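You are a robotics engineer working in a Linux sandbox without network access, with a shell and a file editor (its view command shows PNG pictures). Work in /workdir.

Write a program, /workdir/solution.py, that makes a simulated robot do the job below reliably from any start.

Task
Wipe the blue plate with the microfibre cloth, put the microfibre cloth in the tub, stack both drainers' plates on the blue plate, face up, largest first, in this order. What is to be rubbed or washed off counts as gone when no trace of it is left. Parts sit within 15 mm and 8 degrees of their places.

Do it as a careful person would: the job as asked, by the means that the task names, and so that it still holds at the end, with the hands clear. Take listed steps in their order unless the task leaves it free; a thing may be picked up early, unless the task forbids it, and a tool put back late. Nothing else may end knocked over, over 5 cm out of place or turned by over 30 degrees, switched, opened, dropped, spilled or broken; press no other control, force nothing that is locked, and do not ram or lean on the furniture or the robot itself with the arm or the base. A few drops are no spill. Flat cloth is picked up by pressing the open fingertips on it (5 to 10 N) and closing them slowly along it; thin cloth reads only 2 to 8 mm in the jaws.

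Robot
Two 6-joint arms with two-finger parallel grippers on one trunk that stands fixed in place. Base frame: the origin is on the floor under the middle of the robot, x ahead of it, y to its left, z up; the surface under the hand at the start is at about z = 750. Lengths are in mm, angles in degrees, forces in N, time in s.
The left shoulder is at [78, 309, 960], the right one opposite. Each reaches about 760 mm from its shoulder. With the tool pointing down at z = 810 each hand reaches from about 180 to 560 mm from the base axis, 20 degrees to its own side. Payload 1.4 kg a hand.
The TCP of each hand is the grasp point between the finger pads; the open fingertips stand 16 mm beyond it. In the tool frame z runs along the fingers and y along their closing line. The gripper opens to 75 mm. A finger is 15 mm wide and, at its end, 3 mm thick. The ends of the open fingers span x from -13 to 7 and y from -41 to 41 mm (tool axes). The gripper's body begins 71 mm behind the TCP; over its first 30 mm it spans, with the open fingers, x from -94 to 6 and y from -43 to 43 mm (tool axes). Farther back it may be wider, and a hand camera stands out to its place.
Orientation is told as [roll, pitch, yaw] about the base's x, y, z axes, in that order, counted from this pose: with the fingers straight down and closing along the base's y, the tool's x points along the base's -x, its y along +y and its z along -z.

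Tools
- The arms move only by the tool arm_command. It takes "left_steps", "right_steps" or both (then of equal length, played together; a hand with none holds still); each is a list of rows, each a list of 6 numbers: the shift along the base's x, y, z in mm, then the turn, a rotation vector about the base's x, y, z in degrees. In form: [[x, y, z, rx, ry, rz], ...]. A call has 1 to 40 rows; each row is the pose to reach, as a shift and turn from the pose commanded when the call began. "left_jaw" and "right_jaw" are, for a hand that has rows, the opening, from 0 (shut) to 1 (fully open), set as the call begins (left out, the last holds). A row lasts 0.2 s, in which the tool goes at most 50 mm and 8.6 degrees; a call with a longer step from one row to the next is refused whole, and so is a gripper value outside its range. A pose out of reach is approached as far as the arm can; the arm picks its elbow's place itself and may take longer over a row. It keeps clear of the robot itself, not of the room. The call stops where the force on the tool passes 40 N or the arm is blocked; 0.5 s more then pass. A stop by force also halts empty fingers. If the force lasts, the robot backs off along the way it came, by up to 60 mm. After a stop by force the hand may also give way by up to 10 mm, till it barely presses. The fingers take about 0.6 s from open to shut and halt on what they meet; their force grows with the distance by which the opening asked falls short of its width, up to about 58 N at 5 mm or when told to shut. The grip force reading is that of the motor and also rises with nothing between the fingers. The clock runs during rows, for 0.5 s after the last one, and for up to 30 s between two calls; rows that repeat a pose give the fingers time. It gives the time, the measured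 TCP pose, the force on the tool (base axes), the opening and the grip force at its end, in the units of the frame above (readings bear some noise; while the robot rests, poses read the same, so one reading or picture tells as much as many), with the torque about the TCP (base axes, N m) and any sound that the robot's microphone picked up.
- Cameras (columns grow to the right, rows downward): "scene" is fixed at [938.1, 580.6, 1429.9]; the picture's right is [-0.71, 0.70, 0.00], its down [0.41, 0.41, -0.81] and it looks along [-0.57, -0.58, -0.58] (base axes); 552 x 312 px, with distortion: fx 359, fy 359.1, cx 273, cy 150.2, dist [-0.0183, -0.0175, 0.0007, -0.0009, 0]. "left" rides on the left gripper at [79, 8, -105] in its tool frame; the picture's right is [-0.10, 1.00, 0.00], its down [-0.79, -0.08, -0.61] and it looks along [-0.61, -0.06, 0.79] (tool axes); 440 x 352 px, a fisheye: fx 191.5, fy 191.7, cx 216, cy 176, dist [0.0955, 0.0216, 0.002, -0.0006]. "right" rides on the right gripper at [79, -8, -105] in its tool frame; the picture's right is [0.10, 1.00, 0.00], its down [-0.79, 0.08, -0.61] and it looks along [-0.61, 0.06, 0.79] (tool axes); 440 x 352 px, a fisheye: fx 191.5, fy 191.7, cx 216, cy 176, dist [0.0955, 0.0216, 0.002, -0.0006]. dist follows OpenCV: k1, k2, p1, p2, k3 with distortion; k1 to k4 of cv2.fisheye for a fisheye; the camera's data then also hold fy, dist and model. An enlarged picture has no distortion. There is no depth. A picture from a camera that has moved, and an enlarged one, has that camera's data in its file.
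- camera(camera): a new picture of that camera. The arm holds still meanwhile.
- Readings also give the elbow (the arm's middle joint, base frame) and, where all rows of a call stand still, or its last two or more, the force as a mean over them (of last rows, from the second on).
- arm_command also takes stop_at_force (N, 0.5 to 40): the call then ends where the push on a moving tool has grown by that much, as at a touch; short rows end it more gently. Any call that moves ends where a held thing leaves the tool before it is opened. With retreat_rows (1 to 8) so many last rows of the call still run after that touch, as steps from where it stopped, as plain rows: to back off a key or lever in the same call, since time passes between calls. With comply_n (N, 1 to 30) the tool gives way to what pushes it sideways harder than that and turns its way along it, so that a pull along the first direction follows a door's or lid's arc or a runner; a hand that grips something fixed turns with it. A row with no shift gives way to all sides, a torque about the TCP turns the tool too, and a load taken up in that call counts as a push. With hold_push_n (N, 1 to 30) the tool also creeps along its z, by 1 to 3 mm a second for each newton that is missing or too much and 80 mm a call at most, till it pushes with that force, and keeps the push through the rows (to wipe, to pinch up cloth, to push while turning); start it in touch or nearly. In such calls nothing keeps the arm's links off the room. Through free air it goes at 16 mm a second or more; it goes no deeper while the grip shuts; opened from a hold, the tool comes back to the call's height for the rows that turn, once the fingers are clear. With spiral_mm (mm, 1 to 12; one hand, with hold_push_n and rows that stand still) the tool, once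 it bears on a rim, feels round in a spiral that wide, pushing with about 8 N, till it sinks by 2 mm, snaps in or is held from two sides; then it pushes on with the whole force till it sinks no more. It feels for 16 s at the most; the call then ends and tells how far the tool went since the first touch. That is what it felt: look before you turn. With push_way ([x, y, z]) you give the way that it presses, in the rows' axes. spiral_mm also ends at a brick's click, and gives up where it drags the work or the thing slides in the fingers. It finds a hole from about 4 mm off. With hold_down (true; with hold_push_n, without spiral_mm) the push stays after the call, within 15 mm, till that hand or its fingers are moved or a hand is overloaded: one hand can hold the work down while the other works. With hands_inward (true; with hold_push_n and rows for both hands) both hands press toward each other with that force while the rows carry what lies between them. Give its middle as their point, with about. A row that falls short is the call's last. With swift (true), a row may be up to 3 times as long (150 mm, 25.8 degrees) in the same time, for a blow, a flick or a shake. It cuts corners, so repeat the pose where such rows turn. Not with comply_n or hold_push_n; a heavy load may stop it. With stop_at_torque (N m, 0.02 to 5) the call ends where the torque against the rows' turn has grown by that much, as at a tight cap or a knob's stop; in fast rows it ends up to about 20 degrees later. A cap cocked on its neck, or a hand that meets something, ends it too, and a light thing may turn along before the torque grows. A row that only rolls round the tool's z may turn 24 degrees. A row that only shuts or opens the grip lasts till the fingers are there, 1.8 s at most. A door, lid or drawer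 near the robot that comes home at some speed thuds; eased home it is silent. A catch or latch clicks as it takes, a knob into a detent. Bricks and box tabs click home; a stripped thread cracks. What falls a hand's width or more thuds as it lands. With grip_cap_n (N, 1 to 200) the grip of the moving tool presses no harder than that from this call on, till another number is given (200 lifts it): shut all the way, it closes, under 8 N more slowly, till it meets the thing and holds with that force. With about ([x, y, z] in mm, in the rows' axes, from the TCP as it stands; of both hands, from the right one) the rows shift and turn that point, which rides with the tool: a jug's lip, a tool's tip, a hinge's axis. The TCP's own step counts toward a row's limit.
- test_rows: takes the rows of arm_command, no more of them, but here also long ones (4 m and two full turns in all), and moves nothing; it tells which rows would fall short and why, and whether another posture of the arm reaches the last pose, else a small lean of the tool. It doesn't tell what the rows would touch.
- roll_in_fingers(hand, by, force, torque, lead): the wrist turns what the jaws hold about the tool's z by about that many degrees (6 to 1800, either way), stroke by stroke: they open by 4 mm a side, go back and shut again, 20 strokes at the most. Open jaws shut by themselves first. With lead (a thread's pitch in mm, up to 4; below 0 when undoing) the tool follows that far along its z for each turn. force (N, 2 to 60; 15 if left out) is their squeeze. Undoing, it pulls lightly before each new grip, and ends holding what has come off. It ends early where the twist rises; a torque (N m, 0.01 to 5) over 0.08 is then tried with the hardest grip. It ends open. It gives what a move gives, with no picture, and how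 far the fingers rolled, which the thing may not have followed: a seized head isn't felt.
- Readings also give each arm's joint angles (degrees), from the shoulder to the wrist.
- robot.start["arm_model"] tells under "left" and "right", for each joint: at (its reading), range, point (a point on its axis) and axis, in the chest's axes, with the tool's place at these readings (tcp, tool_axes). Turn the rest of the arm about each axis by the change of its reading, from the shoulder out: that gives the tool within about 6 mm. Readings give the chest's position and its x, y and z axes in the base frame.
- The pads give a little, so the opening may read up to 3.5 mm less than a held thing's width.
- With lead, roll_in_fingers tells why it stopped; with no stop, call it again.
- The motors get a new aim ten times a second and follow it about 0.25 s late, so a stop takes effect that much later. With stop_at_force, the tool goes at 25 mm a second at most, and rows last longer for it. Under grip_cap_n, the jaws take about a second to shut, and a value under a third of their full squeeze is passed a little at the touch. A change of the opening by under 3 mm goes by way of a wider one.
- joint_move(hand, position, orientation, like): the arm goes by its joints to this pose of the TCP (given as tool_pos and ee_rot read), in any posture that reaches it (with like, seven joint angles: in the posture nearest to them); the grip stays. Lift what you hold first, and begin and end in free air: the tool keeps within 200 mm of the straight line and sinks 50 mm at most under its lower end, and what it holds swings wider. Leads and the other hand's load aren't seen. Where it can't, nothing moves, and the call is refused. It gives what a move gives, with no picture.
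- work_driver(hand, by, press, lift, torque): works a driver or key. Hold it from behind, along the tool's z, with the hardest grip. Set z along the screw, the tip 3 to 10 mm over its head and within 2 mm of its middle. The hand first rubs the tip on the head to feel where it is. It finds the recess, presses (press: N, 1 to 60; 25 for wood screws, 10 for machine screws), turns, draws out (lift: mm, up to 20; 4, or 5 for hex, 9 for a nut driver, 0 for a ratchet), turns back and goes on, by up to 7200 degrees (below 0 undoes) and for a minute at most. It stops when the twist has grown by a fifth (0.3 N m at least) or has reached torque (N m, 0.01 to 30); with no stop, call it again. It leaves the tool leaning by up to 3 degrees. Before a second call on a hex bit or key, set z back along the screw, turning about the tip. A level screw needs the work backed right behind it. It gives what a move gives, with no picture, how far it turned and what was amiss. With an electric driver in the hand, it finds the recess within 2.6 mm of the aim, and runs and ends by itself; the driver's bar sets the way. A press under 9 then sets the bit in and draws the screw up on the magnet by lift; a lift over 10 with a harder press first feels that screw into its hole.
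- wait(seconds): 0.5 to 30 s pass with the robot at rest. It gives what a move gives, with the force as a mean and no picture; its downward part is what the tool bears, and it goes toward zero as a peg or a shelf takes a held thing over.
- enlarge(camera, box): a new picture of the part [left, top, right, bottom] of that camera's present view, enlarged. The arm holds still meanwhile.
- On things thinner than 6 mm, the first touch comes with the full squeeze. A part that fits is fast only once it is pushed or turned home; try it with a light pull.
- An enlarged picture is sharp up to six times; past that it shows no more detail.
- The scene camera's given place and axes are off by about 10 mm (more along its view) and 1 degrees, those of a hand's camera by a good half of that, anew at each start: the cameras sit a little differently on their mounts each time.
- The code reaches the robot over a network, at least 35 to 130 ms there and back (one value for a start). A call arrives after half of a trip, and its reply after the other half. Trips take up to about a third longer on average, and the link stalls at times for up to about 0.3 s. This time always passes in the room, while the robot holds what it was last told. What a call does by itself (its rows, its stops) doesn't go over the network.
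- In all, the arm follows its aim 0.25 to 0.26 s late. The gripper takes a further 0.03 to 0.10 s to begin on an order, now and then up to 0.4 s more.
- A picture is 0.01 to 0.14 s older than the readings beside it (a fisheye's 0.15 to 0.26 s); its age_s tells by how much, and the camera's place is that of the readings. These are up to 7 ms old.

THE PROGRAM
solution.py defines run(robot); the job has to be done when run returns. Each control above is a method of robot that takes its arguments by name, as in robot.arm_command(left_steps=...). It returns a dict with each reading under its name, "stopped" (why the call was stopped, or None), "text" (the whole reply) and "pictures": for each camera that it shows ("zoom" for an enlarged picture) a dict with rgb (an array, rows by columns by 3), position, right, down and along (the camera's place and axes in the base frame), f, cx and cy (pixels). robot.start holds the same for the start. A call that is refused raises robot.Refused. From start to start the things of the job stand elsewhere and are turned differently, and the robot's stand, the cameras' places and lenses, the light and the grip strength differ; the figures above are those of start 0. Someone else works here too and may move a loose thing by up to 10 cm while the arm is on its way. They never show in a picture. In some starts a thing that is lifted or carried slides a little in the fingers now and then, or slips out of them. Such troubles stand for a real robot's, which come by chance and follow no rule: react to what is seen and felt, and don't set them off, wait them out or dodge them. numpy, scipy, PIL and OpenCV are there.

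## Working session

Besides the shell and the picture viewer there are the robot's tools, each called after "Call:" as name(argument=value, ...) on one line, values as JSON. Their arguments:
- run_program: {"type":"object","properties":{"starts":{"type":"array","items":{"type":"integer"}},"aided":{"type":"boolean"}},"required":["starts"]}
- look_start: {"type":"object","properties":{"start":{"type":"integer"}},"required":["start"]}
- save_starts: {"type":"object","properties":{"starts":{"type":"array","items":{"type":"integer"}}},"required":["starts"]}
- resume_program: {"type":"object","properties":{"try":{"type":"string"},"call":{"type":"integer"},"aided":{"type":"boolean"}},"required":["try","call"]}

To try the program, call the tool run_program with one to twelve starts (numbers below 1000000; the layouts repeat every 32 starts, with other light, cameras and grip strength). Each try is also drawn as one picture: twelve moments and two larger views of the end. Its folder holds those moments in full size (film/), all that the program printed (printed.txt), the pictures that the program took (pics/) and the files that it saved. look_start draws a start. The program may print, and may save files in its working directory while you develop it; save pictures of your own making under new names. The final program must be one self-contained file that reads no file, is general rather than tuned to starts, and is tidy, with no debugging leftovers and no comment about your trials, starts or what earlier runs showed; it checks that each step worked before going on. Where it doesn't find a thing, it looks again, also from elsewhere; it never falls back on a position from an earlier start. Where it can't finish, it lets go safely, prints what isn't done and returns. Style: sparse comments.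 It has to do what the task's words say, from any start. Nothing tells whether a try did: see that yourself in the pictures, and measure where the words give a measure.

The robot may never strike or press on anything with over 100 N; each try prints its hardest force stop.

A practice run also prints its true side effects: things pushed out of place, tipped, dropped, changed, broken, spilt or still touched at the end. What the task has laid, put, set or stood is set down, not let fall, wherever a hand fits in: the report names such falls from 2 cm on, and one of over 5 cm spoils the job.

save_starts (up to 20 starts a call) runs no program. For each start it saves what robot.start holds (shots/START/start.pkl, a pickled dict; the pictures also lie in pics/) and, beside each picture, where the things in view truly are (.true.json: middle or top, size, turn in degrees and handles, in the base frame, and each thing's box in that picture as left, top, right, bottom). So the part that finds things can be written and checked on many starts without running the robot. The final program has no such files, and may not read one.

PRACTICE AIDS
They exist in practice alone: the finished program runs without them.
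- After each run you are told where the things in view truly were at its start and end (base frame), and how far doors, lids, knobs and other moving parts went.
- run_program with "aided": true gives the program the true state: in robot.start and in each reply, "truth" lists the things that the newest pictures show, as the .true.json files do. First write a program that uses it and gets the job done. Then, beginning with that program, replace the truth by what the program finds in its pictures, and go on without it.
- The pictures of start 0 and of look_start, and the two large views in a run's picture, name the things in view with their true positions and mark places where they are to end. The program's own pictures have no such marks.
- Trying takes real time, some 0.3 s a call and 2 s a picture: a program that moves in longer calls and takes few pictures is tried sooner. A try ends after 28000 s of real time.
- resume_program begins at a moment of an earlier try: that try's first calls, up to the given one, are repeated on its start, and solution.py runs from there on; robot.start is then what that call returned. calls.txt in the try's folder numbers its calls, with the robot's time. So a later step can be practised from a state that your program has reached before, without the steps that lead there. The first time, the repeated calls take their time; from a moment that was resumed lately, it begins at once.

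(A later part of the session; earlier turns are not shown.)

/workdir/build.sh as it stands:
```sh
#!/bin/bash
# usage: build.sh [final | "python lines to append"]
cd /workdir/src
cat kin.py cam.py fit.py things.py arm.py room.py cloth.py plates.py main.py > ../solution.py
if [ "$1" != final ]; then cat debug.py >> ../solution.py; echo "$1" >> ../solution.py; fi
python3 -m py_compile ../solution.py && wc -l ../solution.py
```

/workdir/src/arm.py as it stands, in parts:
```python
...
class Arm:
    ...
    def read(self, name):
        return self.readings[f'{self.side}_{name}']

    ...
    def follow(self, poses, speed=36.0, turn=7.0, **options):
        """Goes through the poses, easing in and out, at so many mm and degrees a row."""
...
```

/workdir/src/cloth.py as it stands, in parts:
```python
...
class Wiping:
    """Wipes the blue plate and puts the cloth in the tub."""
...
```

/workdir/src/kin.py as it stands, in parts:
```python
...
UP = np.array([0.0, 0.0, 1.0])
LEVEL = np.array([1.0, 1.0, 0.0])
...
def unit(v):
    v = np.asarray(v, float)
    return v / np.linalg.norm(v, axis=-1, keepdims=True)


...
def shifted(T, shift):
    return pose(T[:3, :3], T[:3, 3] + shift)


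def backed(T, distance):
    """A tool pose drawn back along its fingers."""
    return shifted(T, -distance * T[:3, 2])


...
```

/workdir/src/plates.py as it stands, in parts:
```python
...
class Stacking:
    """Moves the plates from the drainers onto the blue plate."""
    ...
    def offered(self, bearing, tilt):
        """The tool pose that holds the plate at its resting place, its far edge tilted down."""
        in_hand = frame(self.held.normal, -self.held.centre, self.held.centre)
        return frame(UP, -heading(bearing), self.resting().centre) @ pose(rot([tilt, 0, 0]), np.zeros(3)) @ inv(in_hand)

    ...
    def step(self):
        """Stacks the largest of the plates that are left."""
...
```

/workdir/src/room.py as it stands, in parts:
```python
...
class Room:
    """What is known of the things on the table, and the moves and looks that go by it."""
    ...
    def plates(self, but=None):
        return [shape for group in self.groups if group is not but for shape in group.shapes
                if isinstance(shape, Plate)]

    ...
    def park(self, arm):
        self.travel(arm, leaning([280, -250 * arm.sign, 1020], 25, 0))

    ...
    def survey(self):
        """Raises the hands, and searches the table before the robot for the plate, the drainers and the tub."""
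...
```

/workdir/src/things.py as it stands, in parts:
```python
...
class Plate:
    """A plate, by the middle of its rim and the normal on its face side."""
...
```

```bash
cd /workdir && cat src/things.py src/arm.py
```

```text
# ---------------------------------------------------------------- the things

TABLE = 750.0
# slope: of the wall under the rim; grip: how far the fingertips go along it; floor: how high the next plate sits
Kind = namedtuple('Kind', 'name radius height slope grip floor')
BLUE = Kind('blue plate', 122.5, 28.5, 14, 0, 8.5)
ENAMEL = Kind('enamel plate', 105, 26.5, 16.5, 24, 6)
SNACK = Kind('snack plate', 88, 22.5, 25, 22, 6)
CAKE = Kind('cake plate', 72, 18.5, 23, 19, 6)
SAMBAL = Kind('sambal dish', 55, 17.5, 28, 16, 6)
# each drainer's plates, with the places of their rims' middles along the drainer and above the table
DRAINERS = {
    'right': [(ENAMEL, -91.8, 102.6), (SNACK, -42, 86.6), (CAKE, 7.5, 71.9), (SAMBAL, 57, 55.7)],
    'left': [(ENAMEL, -91.8, 102.6), (SNACK, -42, 86.6), (SNACK, 2, 86.6), (CAKE, 51.5, 71.9), (SAMBAL, 101.1, 55.7)]}
STANDING = np.array([np.sin(np.radians(70)), 0, np.cos(np.radians(70))])
TUB_SIZE = np.array([180.0, 220.0, 45.0])


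class Line:
    def __init__(self, corners):
        self.corners = np.asarray(corners, float)

    def at(self, T):
        return Line(apply(T, self.corners))

    def outline(self, n):
        run = np.r_[0, np.cumsum(np.linalg.norm(np.diff(self.corners, axis=0), axis=1))]
        return np.column_stack([np.interp(np.linspace(0, run[-1], n), run, c) for c in self.corners.T])

    def body(self):
        return self.outline(80)

    def hides(self, eye, points):
        return np.False_


class Plate:
    """A plate, by the middle of its rim and the normal on its face side."""

    def __init__(self, kind, centre, normal):
        self.kind, self.centre, self.normal = kind, np.array(centre, float), unit(normal)

    def at(self, T):
        return Plate(self.kind, apply(T, self.centre), T[:3, :3] @ self.normal)

    def outline(self, n):
        a = unit(np.cross(self.normal, np.eye(3)[np.argmin(np.abs(self.normal))]))
        t = np.linspace(0, 2 * np.pi, n, endpoint=False)[:, None]
        return self.centre + self.kind.radius * (np.cos(t) * a + np.sin(t) * np.cross(self.normal, a))

    def body(self):
        spokes = self.outline(40) - self.centre
        rings = ((1, 0, 1), (0.8, 0.3, 2), (0.55, 1, 2), (0.25, 1, 5))
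        return np.vstack([self.centre + share * spokes[::skip] - drop * self.kind.height * self.normal
                          for share, drop, skip in rings])

    def hides(self, eye, points):
        ray = points - eye
        t = ((self.centre - eye) @ self.normal) / (ray @ self.normal + 1e-9)
        inside = np.linalg.norm(eye + t[:, None] * ray - self.centre, axis=1) < self.kind.radius + 1
        return inside & (t > 0) & (t < 1)

    def slopes(self):
        """In the plate's plane: the level direction away from the robot, and the way up."""
        level = unit(np.cross(UP, self.normal))
        return level * np.sign(level[0]), np.cross(self.normal, level)


def rounded(length, width, radius, z):
    corners = [[sx * (length / 2 - radius), sy * (width / 2 - radius), z] + radius * heading(90 * k + angle)
               for k, (sx, sy) in enumerate(((1, 1), (-1, 1), (-1, -1), (1, -1))) for angle in (0, 30, 60, 90)]
    return Line(corners + corners[:1])


class Group:
    """Things that stand together: the shapes are looked for, the fittings only kept clear of."""

    def __init__(self, name, shapes, fittings=()):
        self.name, self.shapes, self.fittings = name, list(shapes), list(fittings)
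        self.T = np.eye(4)

    @property
    def middle(self):
        return self.T[:3, 3]

    def move(self, M):
        self.T = M @ self.T
        self.shapes, self.fittings = ([part.at(M) for part in parts] for parts in (self.shapes, self.fittings))
        return self


def drainer(side):
    plates = [Plate(kind, [along, 0, height], STANDING) for kind, along, height in DRAINERS[side]]
    fittings = [rounded(287, 130, 15, 10)]
    for plate in plates:
        across, up = np.array([0, 35, 0]), plate.slopes()[1] * plate.kind.radius
        back = plate.centre - (plate.kind.height + 2) * STANDING
        fittings.append(Line([back - up + across, back + 0.62 * up + across,
                              back + 0.62 * up - across, back - up - across]))
    return Group(side + ' drainer', plates, fittings)


def tub():
    return Group('tub', [rounded(*TUB_SIZE[:2], 22, TUB_SIZE[2])])


def blue_plate():
    return Group('stack', [Plate(BLUE, UP * BLUE.height, UP)])


# ---------------------------------------------------------------- the arms

TIPS = 16.0
FINGER = np.array([[7.5, 23.9, -53.5], [5.5, 8.2, -9.3], [6.8, 2.7, 15.9],
                   [5.6, 0.5, 16.5], [-6.7, 0.3, 15.3], [-46.8, 2.3, -31.0]])
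HAND_BALLS = np.array(
    [[-12, 0, -25, 16], [-12, 0, -52, 24], [-42, 0, -52, 24], [-72, 0, -60, 24], [30, 0, -112, 9], [86, 0, -113, 26]]
    + [[x, y, -86, 17] for x in (-80, -44, -9) for y in (-28, 28)] + [[-44, 0, z, 31] for z in (-120, -150, -180)],
    float)


class Trouble(Exception):
    """A step did not work."""


class Arm:
    """One arm. Its poses are true ones, as far as `error` (a turn and a shift from the readings) is known."""

    def __init__(self, robot, side, readings):
        self.robot, self.side, self.readings = robot, side, readings
        self.sign = 1 if side == 'right' else -1
        chest = pose(np.array(readings['chest axes']).T, readings['chest position'])
        self.chain = Chain(robot.start['arm_model'][side], chest)
        self.mount = frame([-0.609, 0.06 * self.sign, 0.791], [-0.787, 0.078 * self.sign, -0.612],
                           [79, -7.7 * self.sign, -104.8])
        self.error, self.errors = np.eye(4), {}

    def read(self, name):
        return self.readings[f'{self.side}_{name}']

    def true(self, T):
        return pose(self.error[:3, :3] @ T[:3, :3], T[:3, 3] + self.error[:3, 3])

    def as_read(self, T):
        return pose(self.error[:3, :3].T @ T[:3, :3], T[:3, 3] - self.error[:3, 3])

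    @property
    def T(self):
        R = Rotation.from_euler('xyz', self.read('ee_rot'), degrees=True).as_matrix()
        return self.true(pose(R @ TOOL_DOWN, self.read('tool_pos')))

    @property
    def q(self):
        return np.array(self.read('joint angles'))[self.chain.used]

    def correct(self, M, group):
        """Notes that the hand is truly at M @ T, here at this group."""
        read, true = self.as_read(self.T), M @ self.T
        self.error = self.errors[group.name] = pose(true[:3, :3] @ read[:3, :3].T, true[:3, 3] - read[:3, 3])

    def expect(self, group):
        self.error = self.errors.get(group.name, self.error)

    def solve(self, T):
        return self.chain.solve(self.as_read(T))

    def balls(self, q):
        """The tool's pose, and the centres and radii of balls that stand for the hand, wrist and forearm."""
        T, joints, _ = self.chain.forward(q)
        T, (elbow, pitch, yaw) = self.true(T), joints[2:5] + self.error[:3, 3]
        links = [yaw, (yaw + pitch) / 2, pitch] + [pitch + (elbow - pitch) * t for t in (0.2, 0.4, 0.6)]
        return T, np.vstack([apply(T, HAND_BALLS[:, :3]), links]), np.r_[HAND_BALLS[:, 3], 40, 36, 45, 34, 34, 34]

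    def command(self, rows, jaw=None, **options):
        if jaw is not None:
            options[self.side + '_jaw'] = float(np.clip(jaw / 75, 0, 1))
        options[self.side + '_steps'] = np.round(rows, 3).tolist()
        self.readings.update(self.robot.arm_command(**options))
        return self.readings['stopped']

    def grip(self, opening, rows=3, **options):
        self.command(np.zeros((rows, 6)), opening, **options)
        return self.read('opening')

    def follow(self, poses, speed=36.0, turn=7.0, **options):
        """Goes through the poses, easing in and out, at so many mm and degrees a row."""
        poses = [self.as_read(T) for T in [self.T, *poses]]
        cost = np.array([max(np.linalg.norm(d[:3]) / speed, np.linalg.norm(d[3:]) / turn, 1e-6)
                         for d in map(gap, poses, poses[1:])])
        ends = np.r_[0, np.cumsum(cost)]
        n = int(np.ceil(ends[-1] + (1 if ends[-1] > 0.5 else 0)))
        steps = np.minimum(1, 0.5 + 0.5 * np.minimum(np.arange(n), np.arange(n)[::-1]))
        path = [poses[0]]
        for s in np.cumsum(steps) / steps.sum() * ends[-1]:
            i = min(np.searchsorted(ends, s), len(cost)) - 1
            path.append(between(poses[i], poses[i + 1], (s - ends[i]) / cost[i]))
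        for k in range(0, n, 40):
            stopped = self.command([gap(path[k], T) for T in path[k + 1:k + 41]], **options)
            if stopped:
                raise Trouble(f'the {self.side} hand was {stopped}')

    def settle(self, T, within=1.5):
        """Takes out what the soft joints have left of the way to T."""
        for _ in range(3):
            d = gap(self.T, T)
            if np.linalg.norm(d[:3]) < within and np.linalg.norm(d[3:]) < 0.7 * within:
                break
            self.follow([T], speed=15)

    def look(self):
        view = View(self.robot.camera(camera=self.side)['pictures'][self.side])
        view.T = self.T @ self.mount
        half = self.read('opening') / 2
        for s in (-1, 1):
            view.cover(apply(self.T, [[x, s * (half + y), z] for xs, ys, z in (
                ((-7, 7), (0, 3), 16), ((-94, 7), (2, 26), -62), ((-94, 7), (2, 26), -74)) for x in xs for y in ys]), 2)
        view.cover(apply(self.T, [[x, y, z] for x in (-94, 7) for y in (-45, 45) for z in (-68, -125)]))
        return view

    def magnify(self, points):
        """An enlarged picture of the part of the view that holds these points."""
        view = self.look()
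        px = view.project(points)
        box = np.clip([px.min(0), px.max(0)], 0, view.size - 1)
        zoom = View(self.robot.enlarge(camera=self.side, box=[int(c) for c in box.ravel()])['pictures']['zoom'])
        zoom.T = view.T @ inv(view.stated) @ zoom.stated
        return zoom

    def calibrate(self):
        """Finds where the camera sits on the hand, from the outline of the open fingers."""
        view = View(self.robot.camera(camera=self.side)['pictures'][self.side])
        view.T = self.mount
        fingers = [(FINGER + [0, self.read('opening') / 2, 0]) * [1, s, 1] for s in (-1, 1)]
        freedoms = [(slide(size * way), None) for size, way in zip((4, 4, 8), self.mount[:3, :3].T)]
        freedoms += [(spin(0.4 * way, self.mount[:3, 3]), None) for way in np.eye(3)]
        fit = Fit(view, [Line(f[part]) for f in fingers for part in np.s_[:3, 2:5, 4:]], freedoms)
        if fit.score > 0.5:
            self.mount = inv(fit.motion()[0]) @ self.mount
        return fit.score > 0.5


def leaning(point, lean, bearing, yaw=0.0):
    """A tool pose that leans from straight down toward a bearing, turned about its fingers by yaw."""
    z = heading(bearing) * np.sin(np.radians(lean)) - UP * np.cos(np.radians(lean))
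    return frame(z, heading(bearing + 90), point) @ pose(rot([0, 0, yaw]), np.zeros(3))


def vantage(arm, target, distance, lean, bearing):
    """A tool pose whose camera has the target in the clear part of its picture."""
    R = leaning(np.zeros(3), lean, bearing)[:3, :3]
    return pose(R, target - R @ (distance * unit([-0.27, 0, 1]) + arm.mount[:3, 3]))
```

```bash
cd /workdir && cat src/room.py src/cloth.py
```

```text
# ---------------------------------------------------------------- seeing the table and moving over it

class Room:
    """What is known of the things on the table, and the moves and looks that go by it."""

    def __init__(self, robot):
        self.robot = robot
        readings = dict(robot.start)
        self.arms = [Arm(robot, side, readings) for side in ('left', 'right')]
        self.stack, self.tub = blue_plate(), tub()
        self.racks = {arm: drainer(arm.side) for arm in self.arms}
        self.groups = []

    def other(self, arm):
        return self.arms[arm is self.arms[0]]

    def plates(self, but=None):
        return [shape for group in self.groups if group is not but for shape in group.shapes
                if isinstance(shape, Plate)]

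    def obstacles(self, spare=()):
        parts = [part for group in self.groups for part in group.shapes + group.fittings if part not in spare]
        return cKDTree(np.vstack([np.zeros(3)] + [part.body() for part in parts]))

    @staticmethod
    def slack(arm, q, obstacles, load=None):
        """Millimetres to the nearest thing in this posture, a degree to a joint limit counting as three."""
        margin = arm.chain.margin(q)
        if margin < 0:
            return 3 * margin - 30
        T, centres, radii = arm.balls(q)
        if load:
            extra = load(T)
            centres, radii = np.vstack([centres, extra]), np.r_[radii, np.zeros(len(extra))]
        return min(3 * margin, (np.minimum(obstacles.query(centres)[0], centres[:, 2] - TABLE) - radii).min())

    def choose(self, arm, options, spare=(), load=None, enough=25):
        """The best of several (cost, poses): cheap, within reach and clear of things."""
        obstacles = self.obstacles(spare)
        best, worth, room = None, -np.inf, -np.inf
        for cost, poses in sorted(options, key=lambda option: option[0]):
            if enough - cost <= worth:
                break
            least = min(self.slack(arm, arm.solve(T), obstacles, load) for T in poses)
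            if min(least, enough) - cost > worth:
                best, worth, room = poses, min(least, enough) - cost, least
        if room < -3:
            raise Trouble(f'no room for the {arm.side} hand')
        return best

    def travel(self, arm, goal, load=None, **options):
        """Goes to a pose by the joints, raising the arm on the way as much as is needed."""
        start, end = arm.q, arm.solve(goal)
        if arm.chain.margin(end) < 0:
            raise Trouble(f'out of the {arm.side} hand\'s reach')
        obstacles, t = self.obstacles(), np.linspace(0, 1, 21)[1:, None]
        best, least = None, np.inf
        for shoulder in (0, 5, 10, 16, 24):
            for elbow in (0, 12, -12):
                for first, last in ((0, 1), (0.25, 1), (0, 0.75), (0.25, 0.75)):
                    cost = shoulder + abs(elbow) / 2 + 8 * (1 + first - last)
                    if cost >= least:
                        continue
                    bump = np.minimum(1, 3.5 * np.minimum(t, 1 - t)) * [0, -shoulder, elbow, 0, 0, 0]
                    route = start + (end - start) * np.clip((t - first) / (last - first), 0, 1) + bump
                    slack = np.array([self.slack(arm, q, obstacles, load) for q in route])
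                    cost += (np.maximum(0, 40 - slack) ** 2).sum() / 25
                    if cost < least:
                        best, least = route, cost
        arm.follow([arm.balls(q)[0] for q in best[:-1]] + [goal], **options)

    def park(self, arm):
        self.travel(arm, leaning([280, -250 * arm.sign, 1020], 25, 0))

    def face(self, arm, target, distance, side=0.0, load=None, **options):
        """Brings the hand's camera before a point; `side` turns the direction that it is seen from."""
        ahead = azimuth(target - arm.chain.base) + side
        views = [(lean / 4 + abs(turn) / 4 + further / 8, [vantage(arm, target, distance + further, lean, ahead + turn)])
                 for lean in range(5, 60, 10) for turn in range(-45, 46, 15) for further in (0, 50, 100)]
        self.travel(arm, self.choose(arm, views, load=load, enough=40)[0], load, **options)

    def sight(self, arm, group, doubt=1.0, stray=3.0, own=(), screens=(), view=None):
        """Fits a group to a picture and corrects both its place and the hand's. Searches widely if need be.

        doubt scales how far the hand may be off, stray is how far the group may be, and `own` are the freedoms
        of its single shapes. Gives each shape's share that was found, or None.
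        """
        view = view or arm.look()
        eye, best = view.T[:3, 3], None
        for scale, reach, tries in ((doubt, stray, 3000), (1.0, 65, 9000)):
            freedoms = [(spin(2.5 * scale * way, eye), None) for way in np.eye(3)]
            freedoms += [(slide(7 * scale * way), None) for way in np.eye(3)]
            freedoms += [(slide(reach * way), None) for way in np.eye(3)[:2]]
            freedoms += [(spin(min(reach / 3, 9) * UP, group.middle), None), *own]
            fit = Fit(view, group.shapes, freedoms, self.plates(but=group) + list(screens), tries)
            if best is None or fit.score > best.score + 0.08:
                best = fit
            if best.score > 0.65:
                break
        if best.score < 0.45:
            return None
        back = inv(best.motion(np.s_[:6])[0])
        shapes = [shape.at(back @ M) for shape, M in zip(group.shapes, best.motion())]
        group.move(back @ best.motion(np.s_[:9])[0]).shapes = shapes
        arm.correct(back, group)
        view.T = back @ view.T
        return best.found

    def find(self, arm, group, load=None, **options):
        """Sights a group from where the hand is, or else from other sides."""
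        for side in (0, -35, 35, None):
            found = self.sight(arm, group, **options)
            if found is not None:
                return found
            if side is None:
                raise Trouble(f'the {group.name} is not to be seen')
            self.face(arm, group.middle + 40 * UP, 380, side, load)
            options.update(doubt=1.0, view=None, screens=())

    def survey(self):
        """Raises the hands, and searches the table before the robot for the plate, the drainers and the tub."""
        for arm in self.arms:
            if arm.T[2, 3] < 980:
                arm.follow([shifted(arm.T, UP * (990 - arm.T[2, 3]))], jaw=75)
            arm.follow([leaning([280, -170 * arm.sign, 1020], 25, 0)], jaw=75)
            arm.calibrate()
        left = self.arms[0]
        wanted = [(left, self.stack, 470, 0, 0), (left, self.tub, 610, 230, 0)]
        wanted[1:1] = [(arm, self.racks[arm], 390, -310 * arm.sign, 90 * arm.sign) for arm in self.arms]
        for arm, group, x, y, yaw in wanted:
            self.find(arm, group.move(pose(rot(yaw * UP), [x, y, TABLE]) @ inv(group.T)), stray=65)
            self.groups.append(group)
        self.find(self.other(left), self.stack, stray=8)

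    def cloth_patch(self, view, height):
        """The points of a level plane behind which a picture shows the cloth, with their depths inside that patch."""
        for rack in self.racks.values():
            for part in rack.shapes + rack.fittings:
                view.cover(part.outline(12), 4)
        rgb, shown, points = view.plan([500, 0, height], 1100, 3)
        r, g, b = np.moveaxis(cv2.GaussianBlur(rgb, (0, 0), 1) + 1.0, -1, 0)
        yellow, grey = b < 0.55 * g, (g < 85) & (b < 1.2 * g)
        mask = shown & (g > 0.76 * r) & (g < 1.25 * r) & (yellow | grey) & (np.abs(points[..., 0] - 520) < 260)
        mask = cv2.morphologyEx(mask.astype(np.uint8), cv2.MORPH_CLOSE, np.ones((3, 3)))
        mask = cv2.morphologyEx(mask, cv2.MORPH_OPEN, np.ones((5, 5)))
        count, labels = cv2.connectedComponents(mask)
        votes = np.bincount(labels.ravel(), (mask * (1 + 4 * yellow)).ravel(), count)
        patch = (labels == votes.argmax()) & (mask > 0)
        if patch.sum() * 9 < 2500:
            return None
        return points[patch], cv2.distanceTransform(patch.astype(np.uint8), cv2.DIST_L2, 3)[patch]


# ---------------------------------------------------------------- the cloth

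def hanging(T):
    """Points that stand for the cloth hanging from a hand."""
    return T[:3, 3] + [radius * heading(a) - drop * UP for radius, drop in ((45, 40), (55, 100))
                       for a in range(0, 360, 45)]


class Wiping:
    """Wipes the blue plate and puts the cloth in the tub."""

    def __init__(self, room):
        self.room = room
        self.holder = None
        self.spot = None
        self.wiped = self.stowed = False

    def locate(self, arm):
        """The middle of the cloth as this hand sees it now, or None."""
        patch = self.room.cloth_patch(arm.look(), TABLE + 28)
        return None if patch is None else np.average(patch[0], 0, patch[1])

    def floor(self, point):
        """The point of the table, the plate's well or the tub's floor under a point."""
        for group, radius, height in ((self.room.stack, 110, BLUE.floor), (self.room.tub, 100, 4)):
            if np.linalg.norm((point - group.middle) * LEVEL) < radius:
                return point * LEVEL + (TABLE + height) * UP
        return point * LEVEL + TABLE * UP

    def stance(self, arm, point, radius=0.0):
        """The most upright pose in which the hand can work within a radius about a point, and above it."""
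        ahead = azimuth(point - arm.chain.base)
        shifts = [np.zeros(3), 60 * UP] + [radius * heading(ahead + a) for a in range(0, 360, 60) if radius]
        options = [(lean / 3 + abs(turn) / 10, [leaning(point + shift, lean, ahead + turn) for shift in shifts])
                   for lean in range(5, 60, 5) for turn in range(-70, 71, 10)]
        return self.room.choose(arm, options, self.room.stack.shapes + self.room.tub.shapes)[0]

    def reaches(self, arm, point):
        try:
            self.stance(arm, self.floor(point) + 30 * UP)
        except Trouble:
            return False
        return True

    def above(self, arm, T, height):
        """A pose at that height over T, leaning as little more as the arm needs."""
        point, way = T[:3, 3] * LEVEL + height * UP, azimuth(-T[:3, 0])
        lean, back = np.degrees(np.arccos(-T[2, 2])), unit((arm.chain.base - T[:3, 3]) * LEVEL)
        options = [(more / 2 + near / 2, [leaning(point + near * back, lean + more, way)])
                   for more in range(0, 45, 5) for near in (0, 20, 40)]
        return self.room.choose(arm, options)[0]

    def search(self):
        """Finds the cloth with either hand, from where they are and then from over the table."""
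        for y in (None, 0, 200):
            for arm in self.room.arms[::-1]:
                if y is not None:
                    self.room.face(arm, np.array([560, -y * arm.sign, TABLE]), 400)
                spot = self.locate(arm)
                if y is not None:
                    self.room.park(arm)
                if spot is not None:
                    return spot
        raise Trouble('the cloth is not to be seen')

    def take(self, first):
        """Pinches up the cloth, with the hand `first` if that reaches it."""
        room = self.room
        spot = self.search() if self.spot is None else self.spot
        self.spot = None
        arm = first if self.reaches(first, spot) else room.other(first)
        room.park(room.other(arm))
        for _ in range(4):
            room.face(arm, spot, 240, jaw=75)
            before, spot = spot, self.locate(arm)
            if spot is None:
                raise Trouble('the cloth is gone from its place')
            if np.linalg.norm(spot - before) < 30:
                break
        T = self.stance(arm, self.floor(spot) + 32 * UP)
        room.travel(arm, shifted(T, 60 * UP))
        arm.follow([T], speed=15)
        arm.command(np.zeros((6, 6)), hold_push_n=5, push_way=[0, 0, -1])
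        arm.command(np.zeros((6, 6)), 0, grip_cap_n=18)
        arm.grip(0, grip_cap_n=200)
        arm.follow([shifted(T, 60 * UP), self.above(arm, T, TABLE + 190)], speed=25)
        if arm.read('opening') < 1.2:
            raise Trouble('the cloth did not come up')
        self.holder = arm

    def lower(self, arm, group, height, radius=0.0):
        """Brings the hanging cloth over the middle of a group, and down till the hand is at that height."""
        room = self.room
        for _ in range(3):
            before = group.middle.copy()
            T = self.stance(arm, before * LEVEL + height * UP, radius)
            room.travel(arm, self.above(arm, T, TABLE + 190), hanging, speed=28)
            room.find(arm, group, hanging)
            if np.linalg.norm(group.middle - before) < 20:
                break
        T = self.stance(arm, group.middle * LEVEL + height * UP, radius)
        arm.follow([self.above(arm, T, TABLE + 180), shifted(T, 60 * UP), T], speed=20)
        return T

    def wipe(self, arm):
        T = self.lower(arm, self.room.stack, TABLE + 62, 55)
        push = dict(hold_push_n=6, push_way=[0, 0, -1])
        arm.command(np.zeros((7, 6)), **push)
        t = np.linspace(0, 1, 41)[1:]
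        for way in (1, -1):
            radii = 55 * np.minimum(1, np.minimum(t / 0.5, (1 - t) / 0.1))
            centring = (T[:3, 3] - arm.T[:3, 3]) * LEVEL
            rows = [np.r_[centring * s + r * heading(way * 1150 * s), 0, 0, 0] for r, s in zip(radii, t)]
            if arm.command(rows, **push):
                raise Trouble(f'the wiping was {arm.readings["stopped"]}')
        arm.follow([shifted(T, 60 * UP), self.above(arm, T, TABLE + 190)], speed=25)

    def specks(self, arm):
        """How many crumbs this hand's camera sees on the blue plate."""
        room = self.room
        room.find(arm, room.stack)
        well = Plate(BLUE._replace(radius=80), room.stack.middle + BLUE.floor * UP, UP)
        view = arm.magnify(well.outline(24))
        rgb, shown, points = view.plan(well.centre, 160, 0.5)
        return 0

    def aside(self, arm):
        """Holds the cloth beside the plate, where it does not hide it."""
        middle = self.room.stack.middle * LEVEL + (TABLE + 190) * UP
        options = [(abs(way - 75) / 5 + lean / 5, [leaning(middle + 190 * heading(-way * arm.sign), lean, 0)])
                   for way in range(30, 190, 15) for lean in range(20, 60, 10)]
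        self.room.travel(arm, self.room.choose(arm, options, load=hanging)[0], hanging, speed=28)

    def lay(self, arm, group):
        T = self.lower(arm, group, TABLE + 58)
        arm.grip(75, 4)
        self.holder, self.spot = None, T[:3, 3]
        arm.follow([shifted(T, 60 * UP)], speed=20)

    def in_tub(self, arm):
        room = self.room
        room.face(arm, room.tub.middle + 30 * UP, 280)
        view = arm.look()
        room.find(arm, room.tub, view=view)
        patch = room.cloth_patch(view, TABLE + TUB_SIZE[2])
        if patch is None:
            self.spot = None
            return False
        self.spot = np.average(patch[0], 0, patch[1])
        outside = (np.abs(apply(inv(room.tub.T), patch[0])[:, :2]) > TUB_SIZE[:2] / 2 + 5).any(1)
        return outside.mean() < 0.03

    def step(self):
        """Does what is due next."""
        room, arm = self.room, self.holder
        left, right = room.arms
        if arm is None:
            self.take(left if self.wiped else right)
        elif not self.wiped:
            self.wipe(arm)
            self.aside(arm)
            self.wiped = self.specks(room.other(arm)) == 0
        elif self.reaches(arm, room.tub.middle):
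            self.lay(arm, room.tub)
            self.stowed = self.in_tub(arm)
        else:
            self.lay(arm, room.stack)
```

```bash
cd /workdir && cat src/plates.py src/main.py src/debug.py
```

```text
# ---------------------------------------------------------------- the plates

RELEASE = 13.0


def grasp(arm, plate, outward):
    """The tool pose that holds a plate's wall where the direction `outward` meets its rim."""
    slope = np.radians(plate.kind.slope)
    wall = outward * np.cos(slope) + plate.normal * np.sin(slope)
    rim = plate.centre + plate.kind.radius * outward
    return frame(-wall, arm.sign * plate.normal, rim - wall * (plate.kind.grip - TIPS))


def wobble(plate, k, shift, tilt):
    """Freedoms of a plate that lies on another, as shape number k."""
    return ([(slide(size * way), k) for size, way in zip((shift, shift, 0.3 * shift), np.eye(3))]
            + [(spin(tilt * way, plate.centre), k) for way in np.eye(3)[:2]])


def headroom(points, plates):
    """How far the points are above the faces of the plates under them."""
    gaps = [points[:, 2].min() - TABLE]
    for plate in plates:
        height = (points - plate.centre) @ plate.normal
        inward = plate.kind.radius - np.linalg.norm(np.cross(points - plate.centre, plate.normal), axis=1)
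        gaps.extend((height + inward * np.tan(np.radians(plate.kind.slope)))[inward > -3])
    return min(gaps)


class Stacking:
    """Moves the plates from the drainers onto the blue plate."""

    def __init__(self, room):
        self.room = room
        self.arm = room.arms[0]
        self.held = None

    def load(self, T):
        return apply(T, self.held.body())

    def sight_rack(self, arm, doubt):
        rack = self.room.racks[arm]
        own = []
        for k, plate in enumerate(rack.shapes):
            level, up = plate.slopes()
            own += [(slide(3 * doubt * level), k), (spin(1.5 * doubt * up, plate.centre), k),
                    (spin(doubt * level, plate.centre - plate.kind.radius * up), k)]
        found = self.room.find(arm, rack, doubt=doubt, stray=3 * doubt, own=own)
        if found[0] < 0.35:
            raise Trouble(f'the {rack.shapes[0].kind.name} is not in its place')

    def rack_grasp(self, arm):
        plate = self.room.racks[arm].shapes[0]
        level, up = plate.slopes()
        options = []
        for angle in range(0, 45, 5):
            T = grasp(arm, plate, up * np.cos(np.radians(angle)) - level * np.sin(np.radians(angle)))
            options.append((abs(angle - plate.kind.radius / 6) / 2, [T, backed(T, 45)]))
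        return self.room.choose(arm, options, [plate], enough=15)[0]

    def pick(self, arm):
        room, rack = self.room, self.room.racks[arm]
        arm.expect(rack)
        for _ in range(3):
            before, T = rack.middle.copy(), self.rack_grasp(arm)
            front = unit(rack.shapes[0].normal * LEVEL)
            views = [(turn / 2, [shifted(backed(T, 80), 60 * front) @ pose(rot([0, -turn, 0]), np.zeros(3))])
                     for turn in range(0, 40, 5)]
            room.travel(arm, room.choose(arm, views)[0], jaw=22)
            self.sight_rack(arm, 1.0)
            if np.linalg.norm(rack.middle - before) < 20:
                break
        depth = rack.shapes[0].kind.grip
        T = backed(self.rack_grasp(arm), depth + 18)
        arm.follow([shifted(T, 10 * UP), T], speed=25)
        self.sight_rack(arm, 0.4)
        T = self.rack_grasp(arm)
        arm.follow([backed(T, depth + 6)], speed=15)
        arm.settle(backed(T, depth + 6))
        arm.follow([T], speed=12)
        arm.settle(T, 2.5)
        if not 1 < arm.grip(0, 4) < 6.5:
            arm.grip(22)
            arm.follow([backed(arm.T, 50)], speed=15)
            raise Trouble(f'the {rack.shapes[0].kind.name} was not gripped')
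        plate = rack.shapes.pop(0)
        self.held = plate.at(inv(T))
        self.lift(arm, plate, T)

    def lift(self, arm, plate, T):
        """Draws the plate up out of its slot, till it is clear of those before it."""
        level, up = plate.slopes()
        tops = [other.centre[2] + other.kind.radius * up[2] for other in self.room.racks[arm].shapes]
        rise = (max(tops + [TABLE + 45]) - TABLE + 35) / up[2]
        options = []
        for turn in range(0, 50, 5):
            for ahead in (0, 25, 50):
                path = []
                for t in np.linspace(0, 1, 7):
                    R = rot(np.cross(level, up) * turn * t)
                    centre = plate.centre + up * (20 + (rise - 20) * t) + level * ahead * t + 2 * plate.normal
                    path.append(pose(R, centre - R @ plate.centre) @ T)
                options.append((turn / 2 + ahead / 25, path))
        arm.follow(self.room.choose(arm, options), speed=25, turn=5)

    def sight_held(self, arm, view, doubt):
        """Measures how the plate sits in the fingers."""
        T = arm.T
        (x, y, z), point = T[:3, :3].T, T[:3, 3]
        for scale in (doubt, 3.0):
            freedoms = [spin(4 * min(scale, 1) * x, point), spin(7 * scale * y, point), spin(3 * min(scale, 1) * z, point),
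                        slide(3 * scale * z), slide(2 * scale * x), slide(1.2 * min(scale, 1) * y)]
            fit = Fit(view, [self.held.at(T)], [(twist, None) for twist in freedoms])
            if fit.score > 0.55:
                self.held = self.held.at(inv(T) @ fit.motion()[0] @ T)
                return
        raise Trouble(f'the {self.held.kind.name} is not seen in the hand')

    def resting(self):
        """Where the held plate will lie."""
        top, kind = self.room.stack.shapes[-1], self.held.kind
        return Plate(kind, top.centre + (top.kind.floor - top.kind.height + kind.height) * UP, UP)

    def offered(self, bearing, tilt):
        """The tool pose that holds the plate at its resting place, its far edge tilted down."""
        in_hand = frame(self.held.normal, -self.held.centre, self.held.centre)
        return frame(UP, -heading(bearing), self.resting().centre) @ pose(rot([tilt, 0, 0]), np.zeros(3)) @ inv(in_hand)

    def approach(self, arm):
        """The bearing and the least tilt with which the arm can set the plate down."""
        options, ways = [], {}
        for tilt in range(2, 33, 3):
            for bearing in range(-30, 91, 5):
                T = self.offered(bearing * arm.sign, tilt)
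                poses = [T, shifted(T, 90 * UP), backed(T, 45)]
                options.append((1.2 * tilt + abs(bearing - 35) / 20, poses))
                ways[id(poses)] = bearing * arm.sign, tilt
        return ways[id(self.room.choose(arm, options, self.room.stack.shapes, enough=22))]

    def sight_stack(self, arm, doubt, view, screens=()):
        stack = self.room.stack
        own = wobble(stack.shapes[-1], -1, 1.5, 0.4) if len(stack.shapes) > 1 else []
        self.room.find(arm, stack, self.load, doubt=doubt, stray=3 * doubt, own=own, screens=screens, view=view)

    def place(self, arm):
        room, stack, kind = self.room, self.room.stack, self.held.kind
        self.sight_held(arm, arm.look(), 1.0)
        arm.expect(stack)
        for _ in range(3):
            before = stack.middle.copy()
            bearing, tilt = self.approach(arm)
            dip = kind.radius * np.sin(np.radians(tilt))
            hover = shifted(self.offered(bearing, tilt), (dip + 70) * UP)
            room.travel(arm, hover, self.load, speed=28, turn=5.5)
            view = arm.look()
            self.sight_held(arm, view, 0.7)
            self.sight_stack(arm, 1.0, view, [self.held.at(arm.T)])
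            if np.linalg.norm(stack.middle - before) < 20:
                break
        arm.follow([shifted(self.offered(bearing, tilt), (dip + 28) * UP)], speed=15)
        view = arm.look()
        self.sight_held(arm, view, 0.5)
        self.sight_stack(arm, 0.4, view, [self.held.at(arm.T)])
        T = self.offered(bearing, tilt)
        depths = np.arange(0, 66, 3.0)
        finger = [[0, -arm.sign * (RELEASE / 2 + np.interp(s, (0, 25, 69), (2.7, 8.2, 24))), TIPS - s] for s in depths]
        lowest = 1 - headroom(apply(T, finger), stack.shapes)
        touch = max(lowest, 0.85 * dip - 2)
        arm.follow([shifted(T, (touch + 11) * UP)], speed=12)
        arm.follow([shifted(T, touch * UP)], speed=8)
        stack.shapes.append(self.resting())
        self.held = None
        arm.grip(RELEASE)
        T = shifted(T, max(lowest, 10 - dip) * UP)
        out = unit(-T[:3, 2] - 0.5 * np.sin(np.radians(tilt)) * UP)
        arm.follow([T], speed=8)
        arm.follow([shifted(arm.T, (kind.grip + 14) * out)], speed=8)
        arm.follow([shifted(arm.T, 15 * out + 70 * UP)], speed=25)

    def check(self, arm):
        """Whether the top plate lies flat and in the middle of the one under it."""
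        stack = self.room.stack
        own = wobble(stack.shapes[-1], -1, 8, 2.5)
        if len(stack.shapes) > 2:
            own += wobble(stack.shapes[-2], -2, 2, 0.5)
        found = self.room.find(arm, stack, doubt=0.8, own=own)
        under, top = stack.shapes[-2:]
        return found[-1] > 0.4 and np.linalg.norm((top.centre - under.centre) * LEVEL) < 12 and top.normal[2] > 0.99

    def step(self):
        """Stacks the largest of the plates that are left."""
        room = self.room
        arm = max((arm for arm in (self.arm, room.other(self.arm)) if room.racks[arm].shapes),
                  key=lambda arm: room.racks[arm].shapes[0].kind.radius)
        if arm is not self.arm:
            room.park(self.arm)
        self.arm = arm
        self.pick(arm)
        self.place(arm)
        print('check', self.check(arm))


def run(robot):
    room = Room(robot)
    wiping, stacking = Wiping(room), Stacking(room)
    room.survey()
    for _ in range(8 if CLOTH else 0):
        if wiping.stowed:
            break
        wiping.step()
    if PLATES:
        room.park(room.arms[1])
        while any(rack.shapes for rack in room.racks.values()):
            stacking.step()
    for arm in room.arms:
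        room.park(arm)


import pickle, traceback, time as _time, functools
np.set_printoptions(precision=1, suppress=True, linewidth=200)
_LOG, _TXT, _ST = [], open('trace.txt', 'w'), dict(depth=0, calls=0, room=None, names=[])
def _say(*a):
    r = _ST['room']; t = r.arms[0].readings['time'] if r else 0
    print('%6.1f c%-3d' % (t, _ST['calls']) + ' ' * _ST['depth'], *a, file=_TXT, flush=True)
def _truth(name, near=None):
    ts = [t for t in _ST['room'].arms[0].readings.get('truth') or [] if t['name'] == name]
    if not ts: return None
    return ts[0] if near is None else min(ts, key=lambda t: np.linalg.norm(np.array(t['centre']) - near))
def _tr():
    st = _ST.get('stacking'); out = ''
    k = _ST.get('kind')
    if k is not None:
        arm = st.arm; t = _truth(k.name, _ST['near']); b = _truth('blue plate')
        if t:
            _ST['near'] = np.array(t['centre'])
            out = 'T:%s %s tilt %s' % (k.name[:5], np.array(t['centre']) - (np.array(b['centre']) * LEVEL if b else 0), t['tilt'])
    else:
        t = _truth('microfibre cloth'); b = _truth('blue plate')
        if t: out = 'T:cloth %s top %s blue %s' % (t['centre'], t.get('top_z'), b and b['centre'][:2])
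    return out
def _wrap(cls, name, after=None):
    f = getattr(cls, name)
    @functools.wraps(f)
    def g(self, *a, **k):
        if cls.__name__ == 'Stacking': _ST['stacking'] = self
        if name == 'pick':
            p = self.room.racks[a[0]].shapes[0]; _ST['kind'], _ST['near'] = p.kind, p.centre
        _say('>', name, *[getattr(x, 'side', None) or getattr(x, 'name', None) or '' for x in a]); _ST['depth'] += 1; _ST['names'].append(name)
        try:
            r = f(self, *a, **k)
            if after: _say('<', name, after(self, r, *a))
            return r
        except Exception as e:
            _say('!!', name, repr(e)); raise
        finally:
            _ST['depth'] -= 1; _ST['names'].pop()
    setattr(cls, name, g)
_init = Room.__init__
def _i(self, robot): _init(self, robot); _ST['room'] = self
Room.__init__ = _i
_cmd = Arm.command
def _c(self, rows, jaw=None, **o):
    T0 = self.T; r = _cmd(self, rows, jaw, **o); _ST['calls'] += 1
    txt = [l for l in self.readings['text'].split('\n') if any(w in l for w in ('reach', 'sound', 'heard', 'thud', 'clear of', 'slid', 'slip'))]
    _say(self.side[0], 'n%d' % len(rows), '' if jaw is None else 'jaw%d' % jaw, 'push' if 'hold_push_n' in o else '', self.T[:3, 3].round(), 'lag', (np.array(rows[-1][:3]) - gap(T0, self.T)[:3]).round(),
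         'op', self.read('opening'), 'F', np.round(self.read('contact_force')), _tr(), r or '', *txt)
    return r
Arm.command = _c
_look = Arm.look
def _l(self): _ST['calls'] += 1; v = _look(self); _ST['view'] = v; return v
Arm.look = _l
def _keep(name, view, *sets):
    d = {k: v for k, v in view.__dict__.items() if k != 'edges'}; d['clear'] = d['clear'].copy()
    _LOG.append((name, d, sets))
    with open('log.pkl', 'ab') as f: pickle.dump(_LOG[-1], f)
_fit = Fit.__init__
def _f(self, view, shapes, freedoms, screens=(), tries=3000):
    _fit(self, view, shapes, freedoms, screens, tries)
    new = [s.at(M) for s, M in zip(shapes, self.motion())]
    name = '/'.join(_ST['names'][-2:])
    _say('fit#%d' % len(_LOG), name, '%.2f' % self.score, self.found, 'x', self.x[:9], '' if tries == 3000 else 'WIDE')
    _keep(name + ' %.2f' % self.score, view, [s.outline(60) for s in new], [s.outline(60) for s in shapes])
Fit.__init__ = _f
_patch = Room.cloth_patch
def _p(self, view, height):
    r = _patch(self, view, height)
    _say('patch#%d' % len(_LOG), None if r is None else (len(r[0]) * 9, np.average(r[0], 0, r[1])), _tr())
    _keep('patch', view, [] if r is None else [r[0][::5]]); return r
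Room.cloth_patch = _p
_mag = Arm.magnify
def _m(self, points):
    z = _mag(self, points); _ST['calls'] += 1; _say('zoom#%d' % len(_LOG)); _keep('zoom', z, [points]); return z
Arm.magnify = _m
def _stack(self, r, *a):
    s = self.room.stack.shapes
    return '%s top-under %s n %s top z %.1f %s' % (r, s[-1].centre - s[-2].centre, s[-1].normal[:2] * 57.3, s[-1].centre[2], _tr())
for _n in 'survey park face'.split(): _wrap(Room, _n)
for _n in 'take wipe aside lay'.split(): _wrap(Wiping, _n)
for _n in 'specks in_tub'.split(): _wrap(Wiping, _n, lambda s, r, *a: r)
_wrap(Wiping, 'stance', lambda s, r, *a: 'lean %.0f bearing %.0f' % (np.degrees(np.arccos(-r[2, 2])), azimuth(-r[:3, 0])))
for _n in 'pick lift place'.split(): _wrap(Stacking, _n)
_wrap(Stacking, 'approach', lambda s, r, *a: r)
_wrap(Stacking, 'sight_held', lambda s, r, *a: 'centre %s slope %.1f pivot %.1f depth %.1f' % (s.held.centre, np.degrees(np.arcsin(-s.held.normal[2])), np.degrees(np.arctan2(s.held.centre[0], np.hypot(*s.held.centre[1:]))), s.held.kind.radius - np.linalg.norm(np.cross(s.held.centre, s.held.normal)) + 16))
_wrap(Stacking, 'check', _stack)
_run = run
def run(robot):
    try: _run(robot)
    except Exception: _say(traceback.format_exc()); print(traceback.format_exc()[-400:])
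```

```bash
cd /workdir && python3 - <<'EOF'
import re
p='src/plates.py'; s=open(p).read()
s=s.replace("RELEASE = 13.0","RELEASE = 22.0\n# fingers at least this steep slide out from under a plate without dragging it along\nSTEEP = 35.0")
s=s.replace('''        top, kind = self.room.stack.shapes[-1], self.held.kind
        return Plate(kind, top.centre + (top.kind.floor - top.kind.height + kind.height) * UP, UP)
''','''        stack, kind = self.room.stack, self.held.kind
        top = stack.shapes[-1]
        inward = (stack.middle - top.centre) * LEVEL
        inward *= min(1, (2 + 0.3 * (top.kind.radius - kind.radius)) / (np.linalg.norm(inward) + 1e-6))
        return Plate(kind, top.centre + inward + (top.kind.floor - top.kind.height + kind.height) * UP, UP)
''')
s=s.replace('''        for tilt in range(2, 33, 3):
            for bearing in range(-30, 91, 5):
                T = self.offered(bearing * arm.sign, tilt)
                poses = [T, shifted(T, 90 * UP), backed(T, 45)]
''','''        for tilt in STEEP - self.held.kind.slope + np.arange(0, 22, 3):
            dip = self.held.kind.radius * np.sin(np.radians(tilt))
            for bearing in range(-30, 91, 5):
                T = self.offered(bearing * arm.sign, tilt)
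                poses = [shifted(T, -0.4 * dip * UP), shifted(T, 90 * UP), backed(T, 45)]
''')
s=s.replace('''        out = unit(-T[:3, 2] - 0.5 * np.sin(np.radians(tilt)) * UP)
        arm.follow([T], speed=8)
        arm.follow([shifted(arm.T, (kind.grip + 14) * out)], speed=8)
        arm.follow([shifted(arm.T, 15 * out + 70 * UP)], speed=25)
''','''        arm.follow([T], speed=8)
        arm.follow([shifted(backed(arm.T, kind.grip + 14), 5 * UP)], speed=8)
        arm.follow([shifted(backed(arm.T, 15), 65 * UP)], speed=25)
''')
open(p,'w').write(s)
p='src/main.py'
open(p,'w').write('''

def run(robot):
    room = Room(robot)
    wiping, stacking = Wiping(room), Stacking(room)
    room.survey()
    for _ in range(8 if CLOTH else 0):
        if wiping.stowed:
            break
        try:
            wiping.step()
        except Trouble as trouble:
            print(trouble)
    if PLATES:
        room.park(room.arms[1])
        while any(rack.shapes for rack in room.racks.values()):
            stacking.step()
    for arm in room.arms:
        room.park(arm)
''')
EOF
./build.sh "CLOTH, PLATES = True, False"; cat mock.py | head -80; timeout 500 python3 mock.py "[0,9]" | tail -30
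```

```text
1235 ../solution.py
import os; os.environ['PARTS']='kin cam fit things arm room cloth plates'
from dev import *
import dev
class Mock:
    class Refused(Exception): pass
    def __init__(s,d):
        s.start=d; s.ch=chains(d); s.T={k:tool_of(d,k) for k in s.ch}; s.t=0; s.op={'left':75,'right':75}; s.worst=[]; s.tag=''
    def arm_command(s,**o):
        out={'stopped':None}
        for k in s.ch:
            if k+'_steps' in o:
                T0=s.T[k]; prev=np.zeros(6)
                for r in np.array(o[k+'_steps']):
                    assert np.linalg.norm(r[:3]-prev[:3])<=50 and np.linalg.norm(rotvec(rot(r[3:])@rot(prev[3:]).T))<=8.6; prev=r
                    T=pose(rot(r[3:])@T0[:3,:3],T0[:3,3]+r[:3]); q=s.ch[k].solve(T)
                    arm=[a for a in s.room.arms if a.side==k][0]
                    sl=s.room.slack(arm,q,s.room.obstacles(s.spare()),s.load())
                    s.worst.append((sl,s.tag,k,s.ch[k].margin(q)))
                s.T[k]=T; s.t+=0.2*len(o[k+'_steps'])+0.5
                if k+'_jaw' in o: s.op[k]=max(2.5,o[k+'_jaw']*75)
                qq=np.zeros(7); qq[s.ch[k].used]=q
                out.update({k+'_tool_pos':T[:3,3],k+'_ee_rot':Rotation.from_matrix(T[:3,:3]@TOOL_DOWN.T).as_euler('xyz',degrees=True),k+'_joint angles':qq,k+'_opening':s.op[k]})
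        return out
def tagged(cls,name):
    f=getattr(cls,name)
    def g(self,*a,**k):
        old=M.tag; M.tag=old+'/'+name+(self.room.racks[a[0]].shapes[0].kind.name[:3] if name=='pick' else self.held.kind.name[:3] if name=='place' else '')
        try: return f(self,*a,**k)
        finally: M.tag=old
    setattr(cls,name,g)
for n in('take','wipe','aside','lay','in_tub'): tagged(Wiping,n)
for n in('pick','lift','place'): tagged(Stacking,n)
for n in('park','travel'): tagged(Room,n)
Arm.look=lambda s:None; Arm.calibrate=lambda s:True
Room.sight=lambda s,arm,g,**k:np.ones(len(g.shapes))
Stacking.sight_held=lambda *a:None; Wiping.specks=lambda *a:0
_ap=Stacking.approach
def ap(s,arm):
    r=_ap(s,arm); INFO.append('%s%s%d/%d'%(arm.side[0],s.held.kind.name[:2],abs(r[0]),r[1])); return r
Stacking.approach=ap
_st=Wiping.stance
def st(s,arm,*a):
    r=_st(s,arm,*a); k='%s%s%.0f/%.0f'%(arm.side[0],M.tag.split('/')[-1],np.degrees(np.arccos(-r[2,2])),azimuth(-r[:3,0]))
    if M.tag and k not in INFO: INFO.append(k)
    return r
Wiping.stance=st
def one(s,cloth=True,plates=True,move={}):
    global M,INFO
    d=start(s); tr=truth(s); M=Mock(d); room=Room(M); M.room=room; INFO=[]
    b=np.array([t for t in tr if t['name']=='blue plate'][0]['centre'])*LEVEL+UP*750
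    room.stack.move(pose(np.eye(3),b+move.get('blue',0))); room.tub.move(pose(np.eye(3),b+[145,240,0]+move.get('tub',0)))
    for a in room.arms:
        t=[t for t in tr if t['name']=='plate drainer' and t['yaw']*a.sign>0][0]
        room.racks[a].move(pose(rot(UP*t['yaw']),np.r_[t['centre'][:2],750]))
    room.groups=[room.stack,room.tub,*room.racks.values()]
    W,S=Wiping(room),Stacking(room); c0=b+[137,-231,28]+move.get('cloth',0); last=[c0]
    M.spare=lambda:room.stack.shapes+room.tub.shapes+([room.racks[S.arm].shapes[0]] if M.tag.startswith('/pick') and not S.held and 'travel' not in M.tag else [])
    M.load=lambda:(S.load if S.held and 'travel' in M.tag else None)
    def patch(s,v,h):
        if W.spot is not None: last[0]=W.spot*LEVEL+h*UP
        return last[0][None],np.ones(1)
    Room.cloth_patch=patch
    for a in room.arms: a.follow([shifted(a.T,UP*max(0,990-a.T[2,3])),leaning([280,-170*a.sign,1020],25,0)])
    M.worst=[]; t0=time.time()
    try:
        while cloth and not W.stowed:
            W.step()
            if W.spot is not None: last[0]=W.spot
        tc=M.t
        room.park(room.arms[1])
        while plates and any(r.shapes for r in room.racks.values()): S.step()
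    except Trouble as e: print('TROUBLE',e,M.tag); import traceback; print([f.name for f in traceback.extract_tb(e.__traceback__) if f.name!='g'])
    w={}
    for sl,tag,k,m in M.worst: w[k[0]+tag]=min(w.get(k[0]+tag,(99,0)),(round(sl),round(m)))
    print(s,b[:2],'t%.0f cpu%.0f'%(M.t,time.time()-t0),' '.join(INFO),sorted([(v,k) for k,v in w.items() if v[0]<12])[:6])
if __name__=='__main__':
    Stacking.check=lambda *a:''; dev.print=lambda *a:None
    for s in eval(sys.argv[1]): one(s)
0 [490. -40.] t290 cpu5 rtake25/3 rwipe25/31 rlay15/31 ltake25/-38 llay35/20 len30/18 ren35/18 rsn35/10 lsn30/10 lsn30/10 lca35/12 rca35/12 rsa35/7 lsa35/7 []
9 [490.  60.] t291 cpu5 rtake35/-17 rwipe35/40 rlay25/40 ltake10/-29 llay30/10 len30/18 ren35/18 rsn35/10 lsn30/10 lsn30/10 lca35/12 rca35/12 rsa35/7 lsa35/7 []
```

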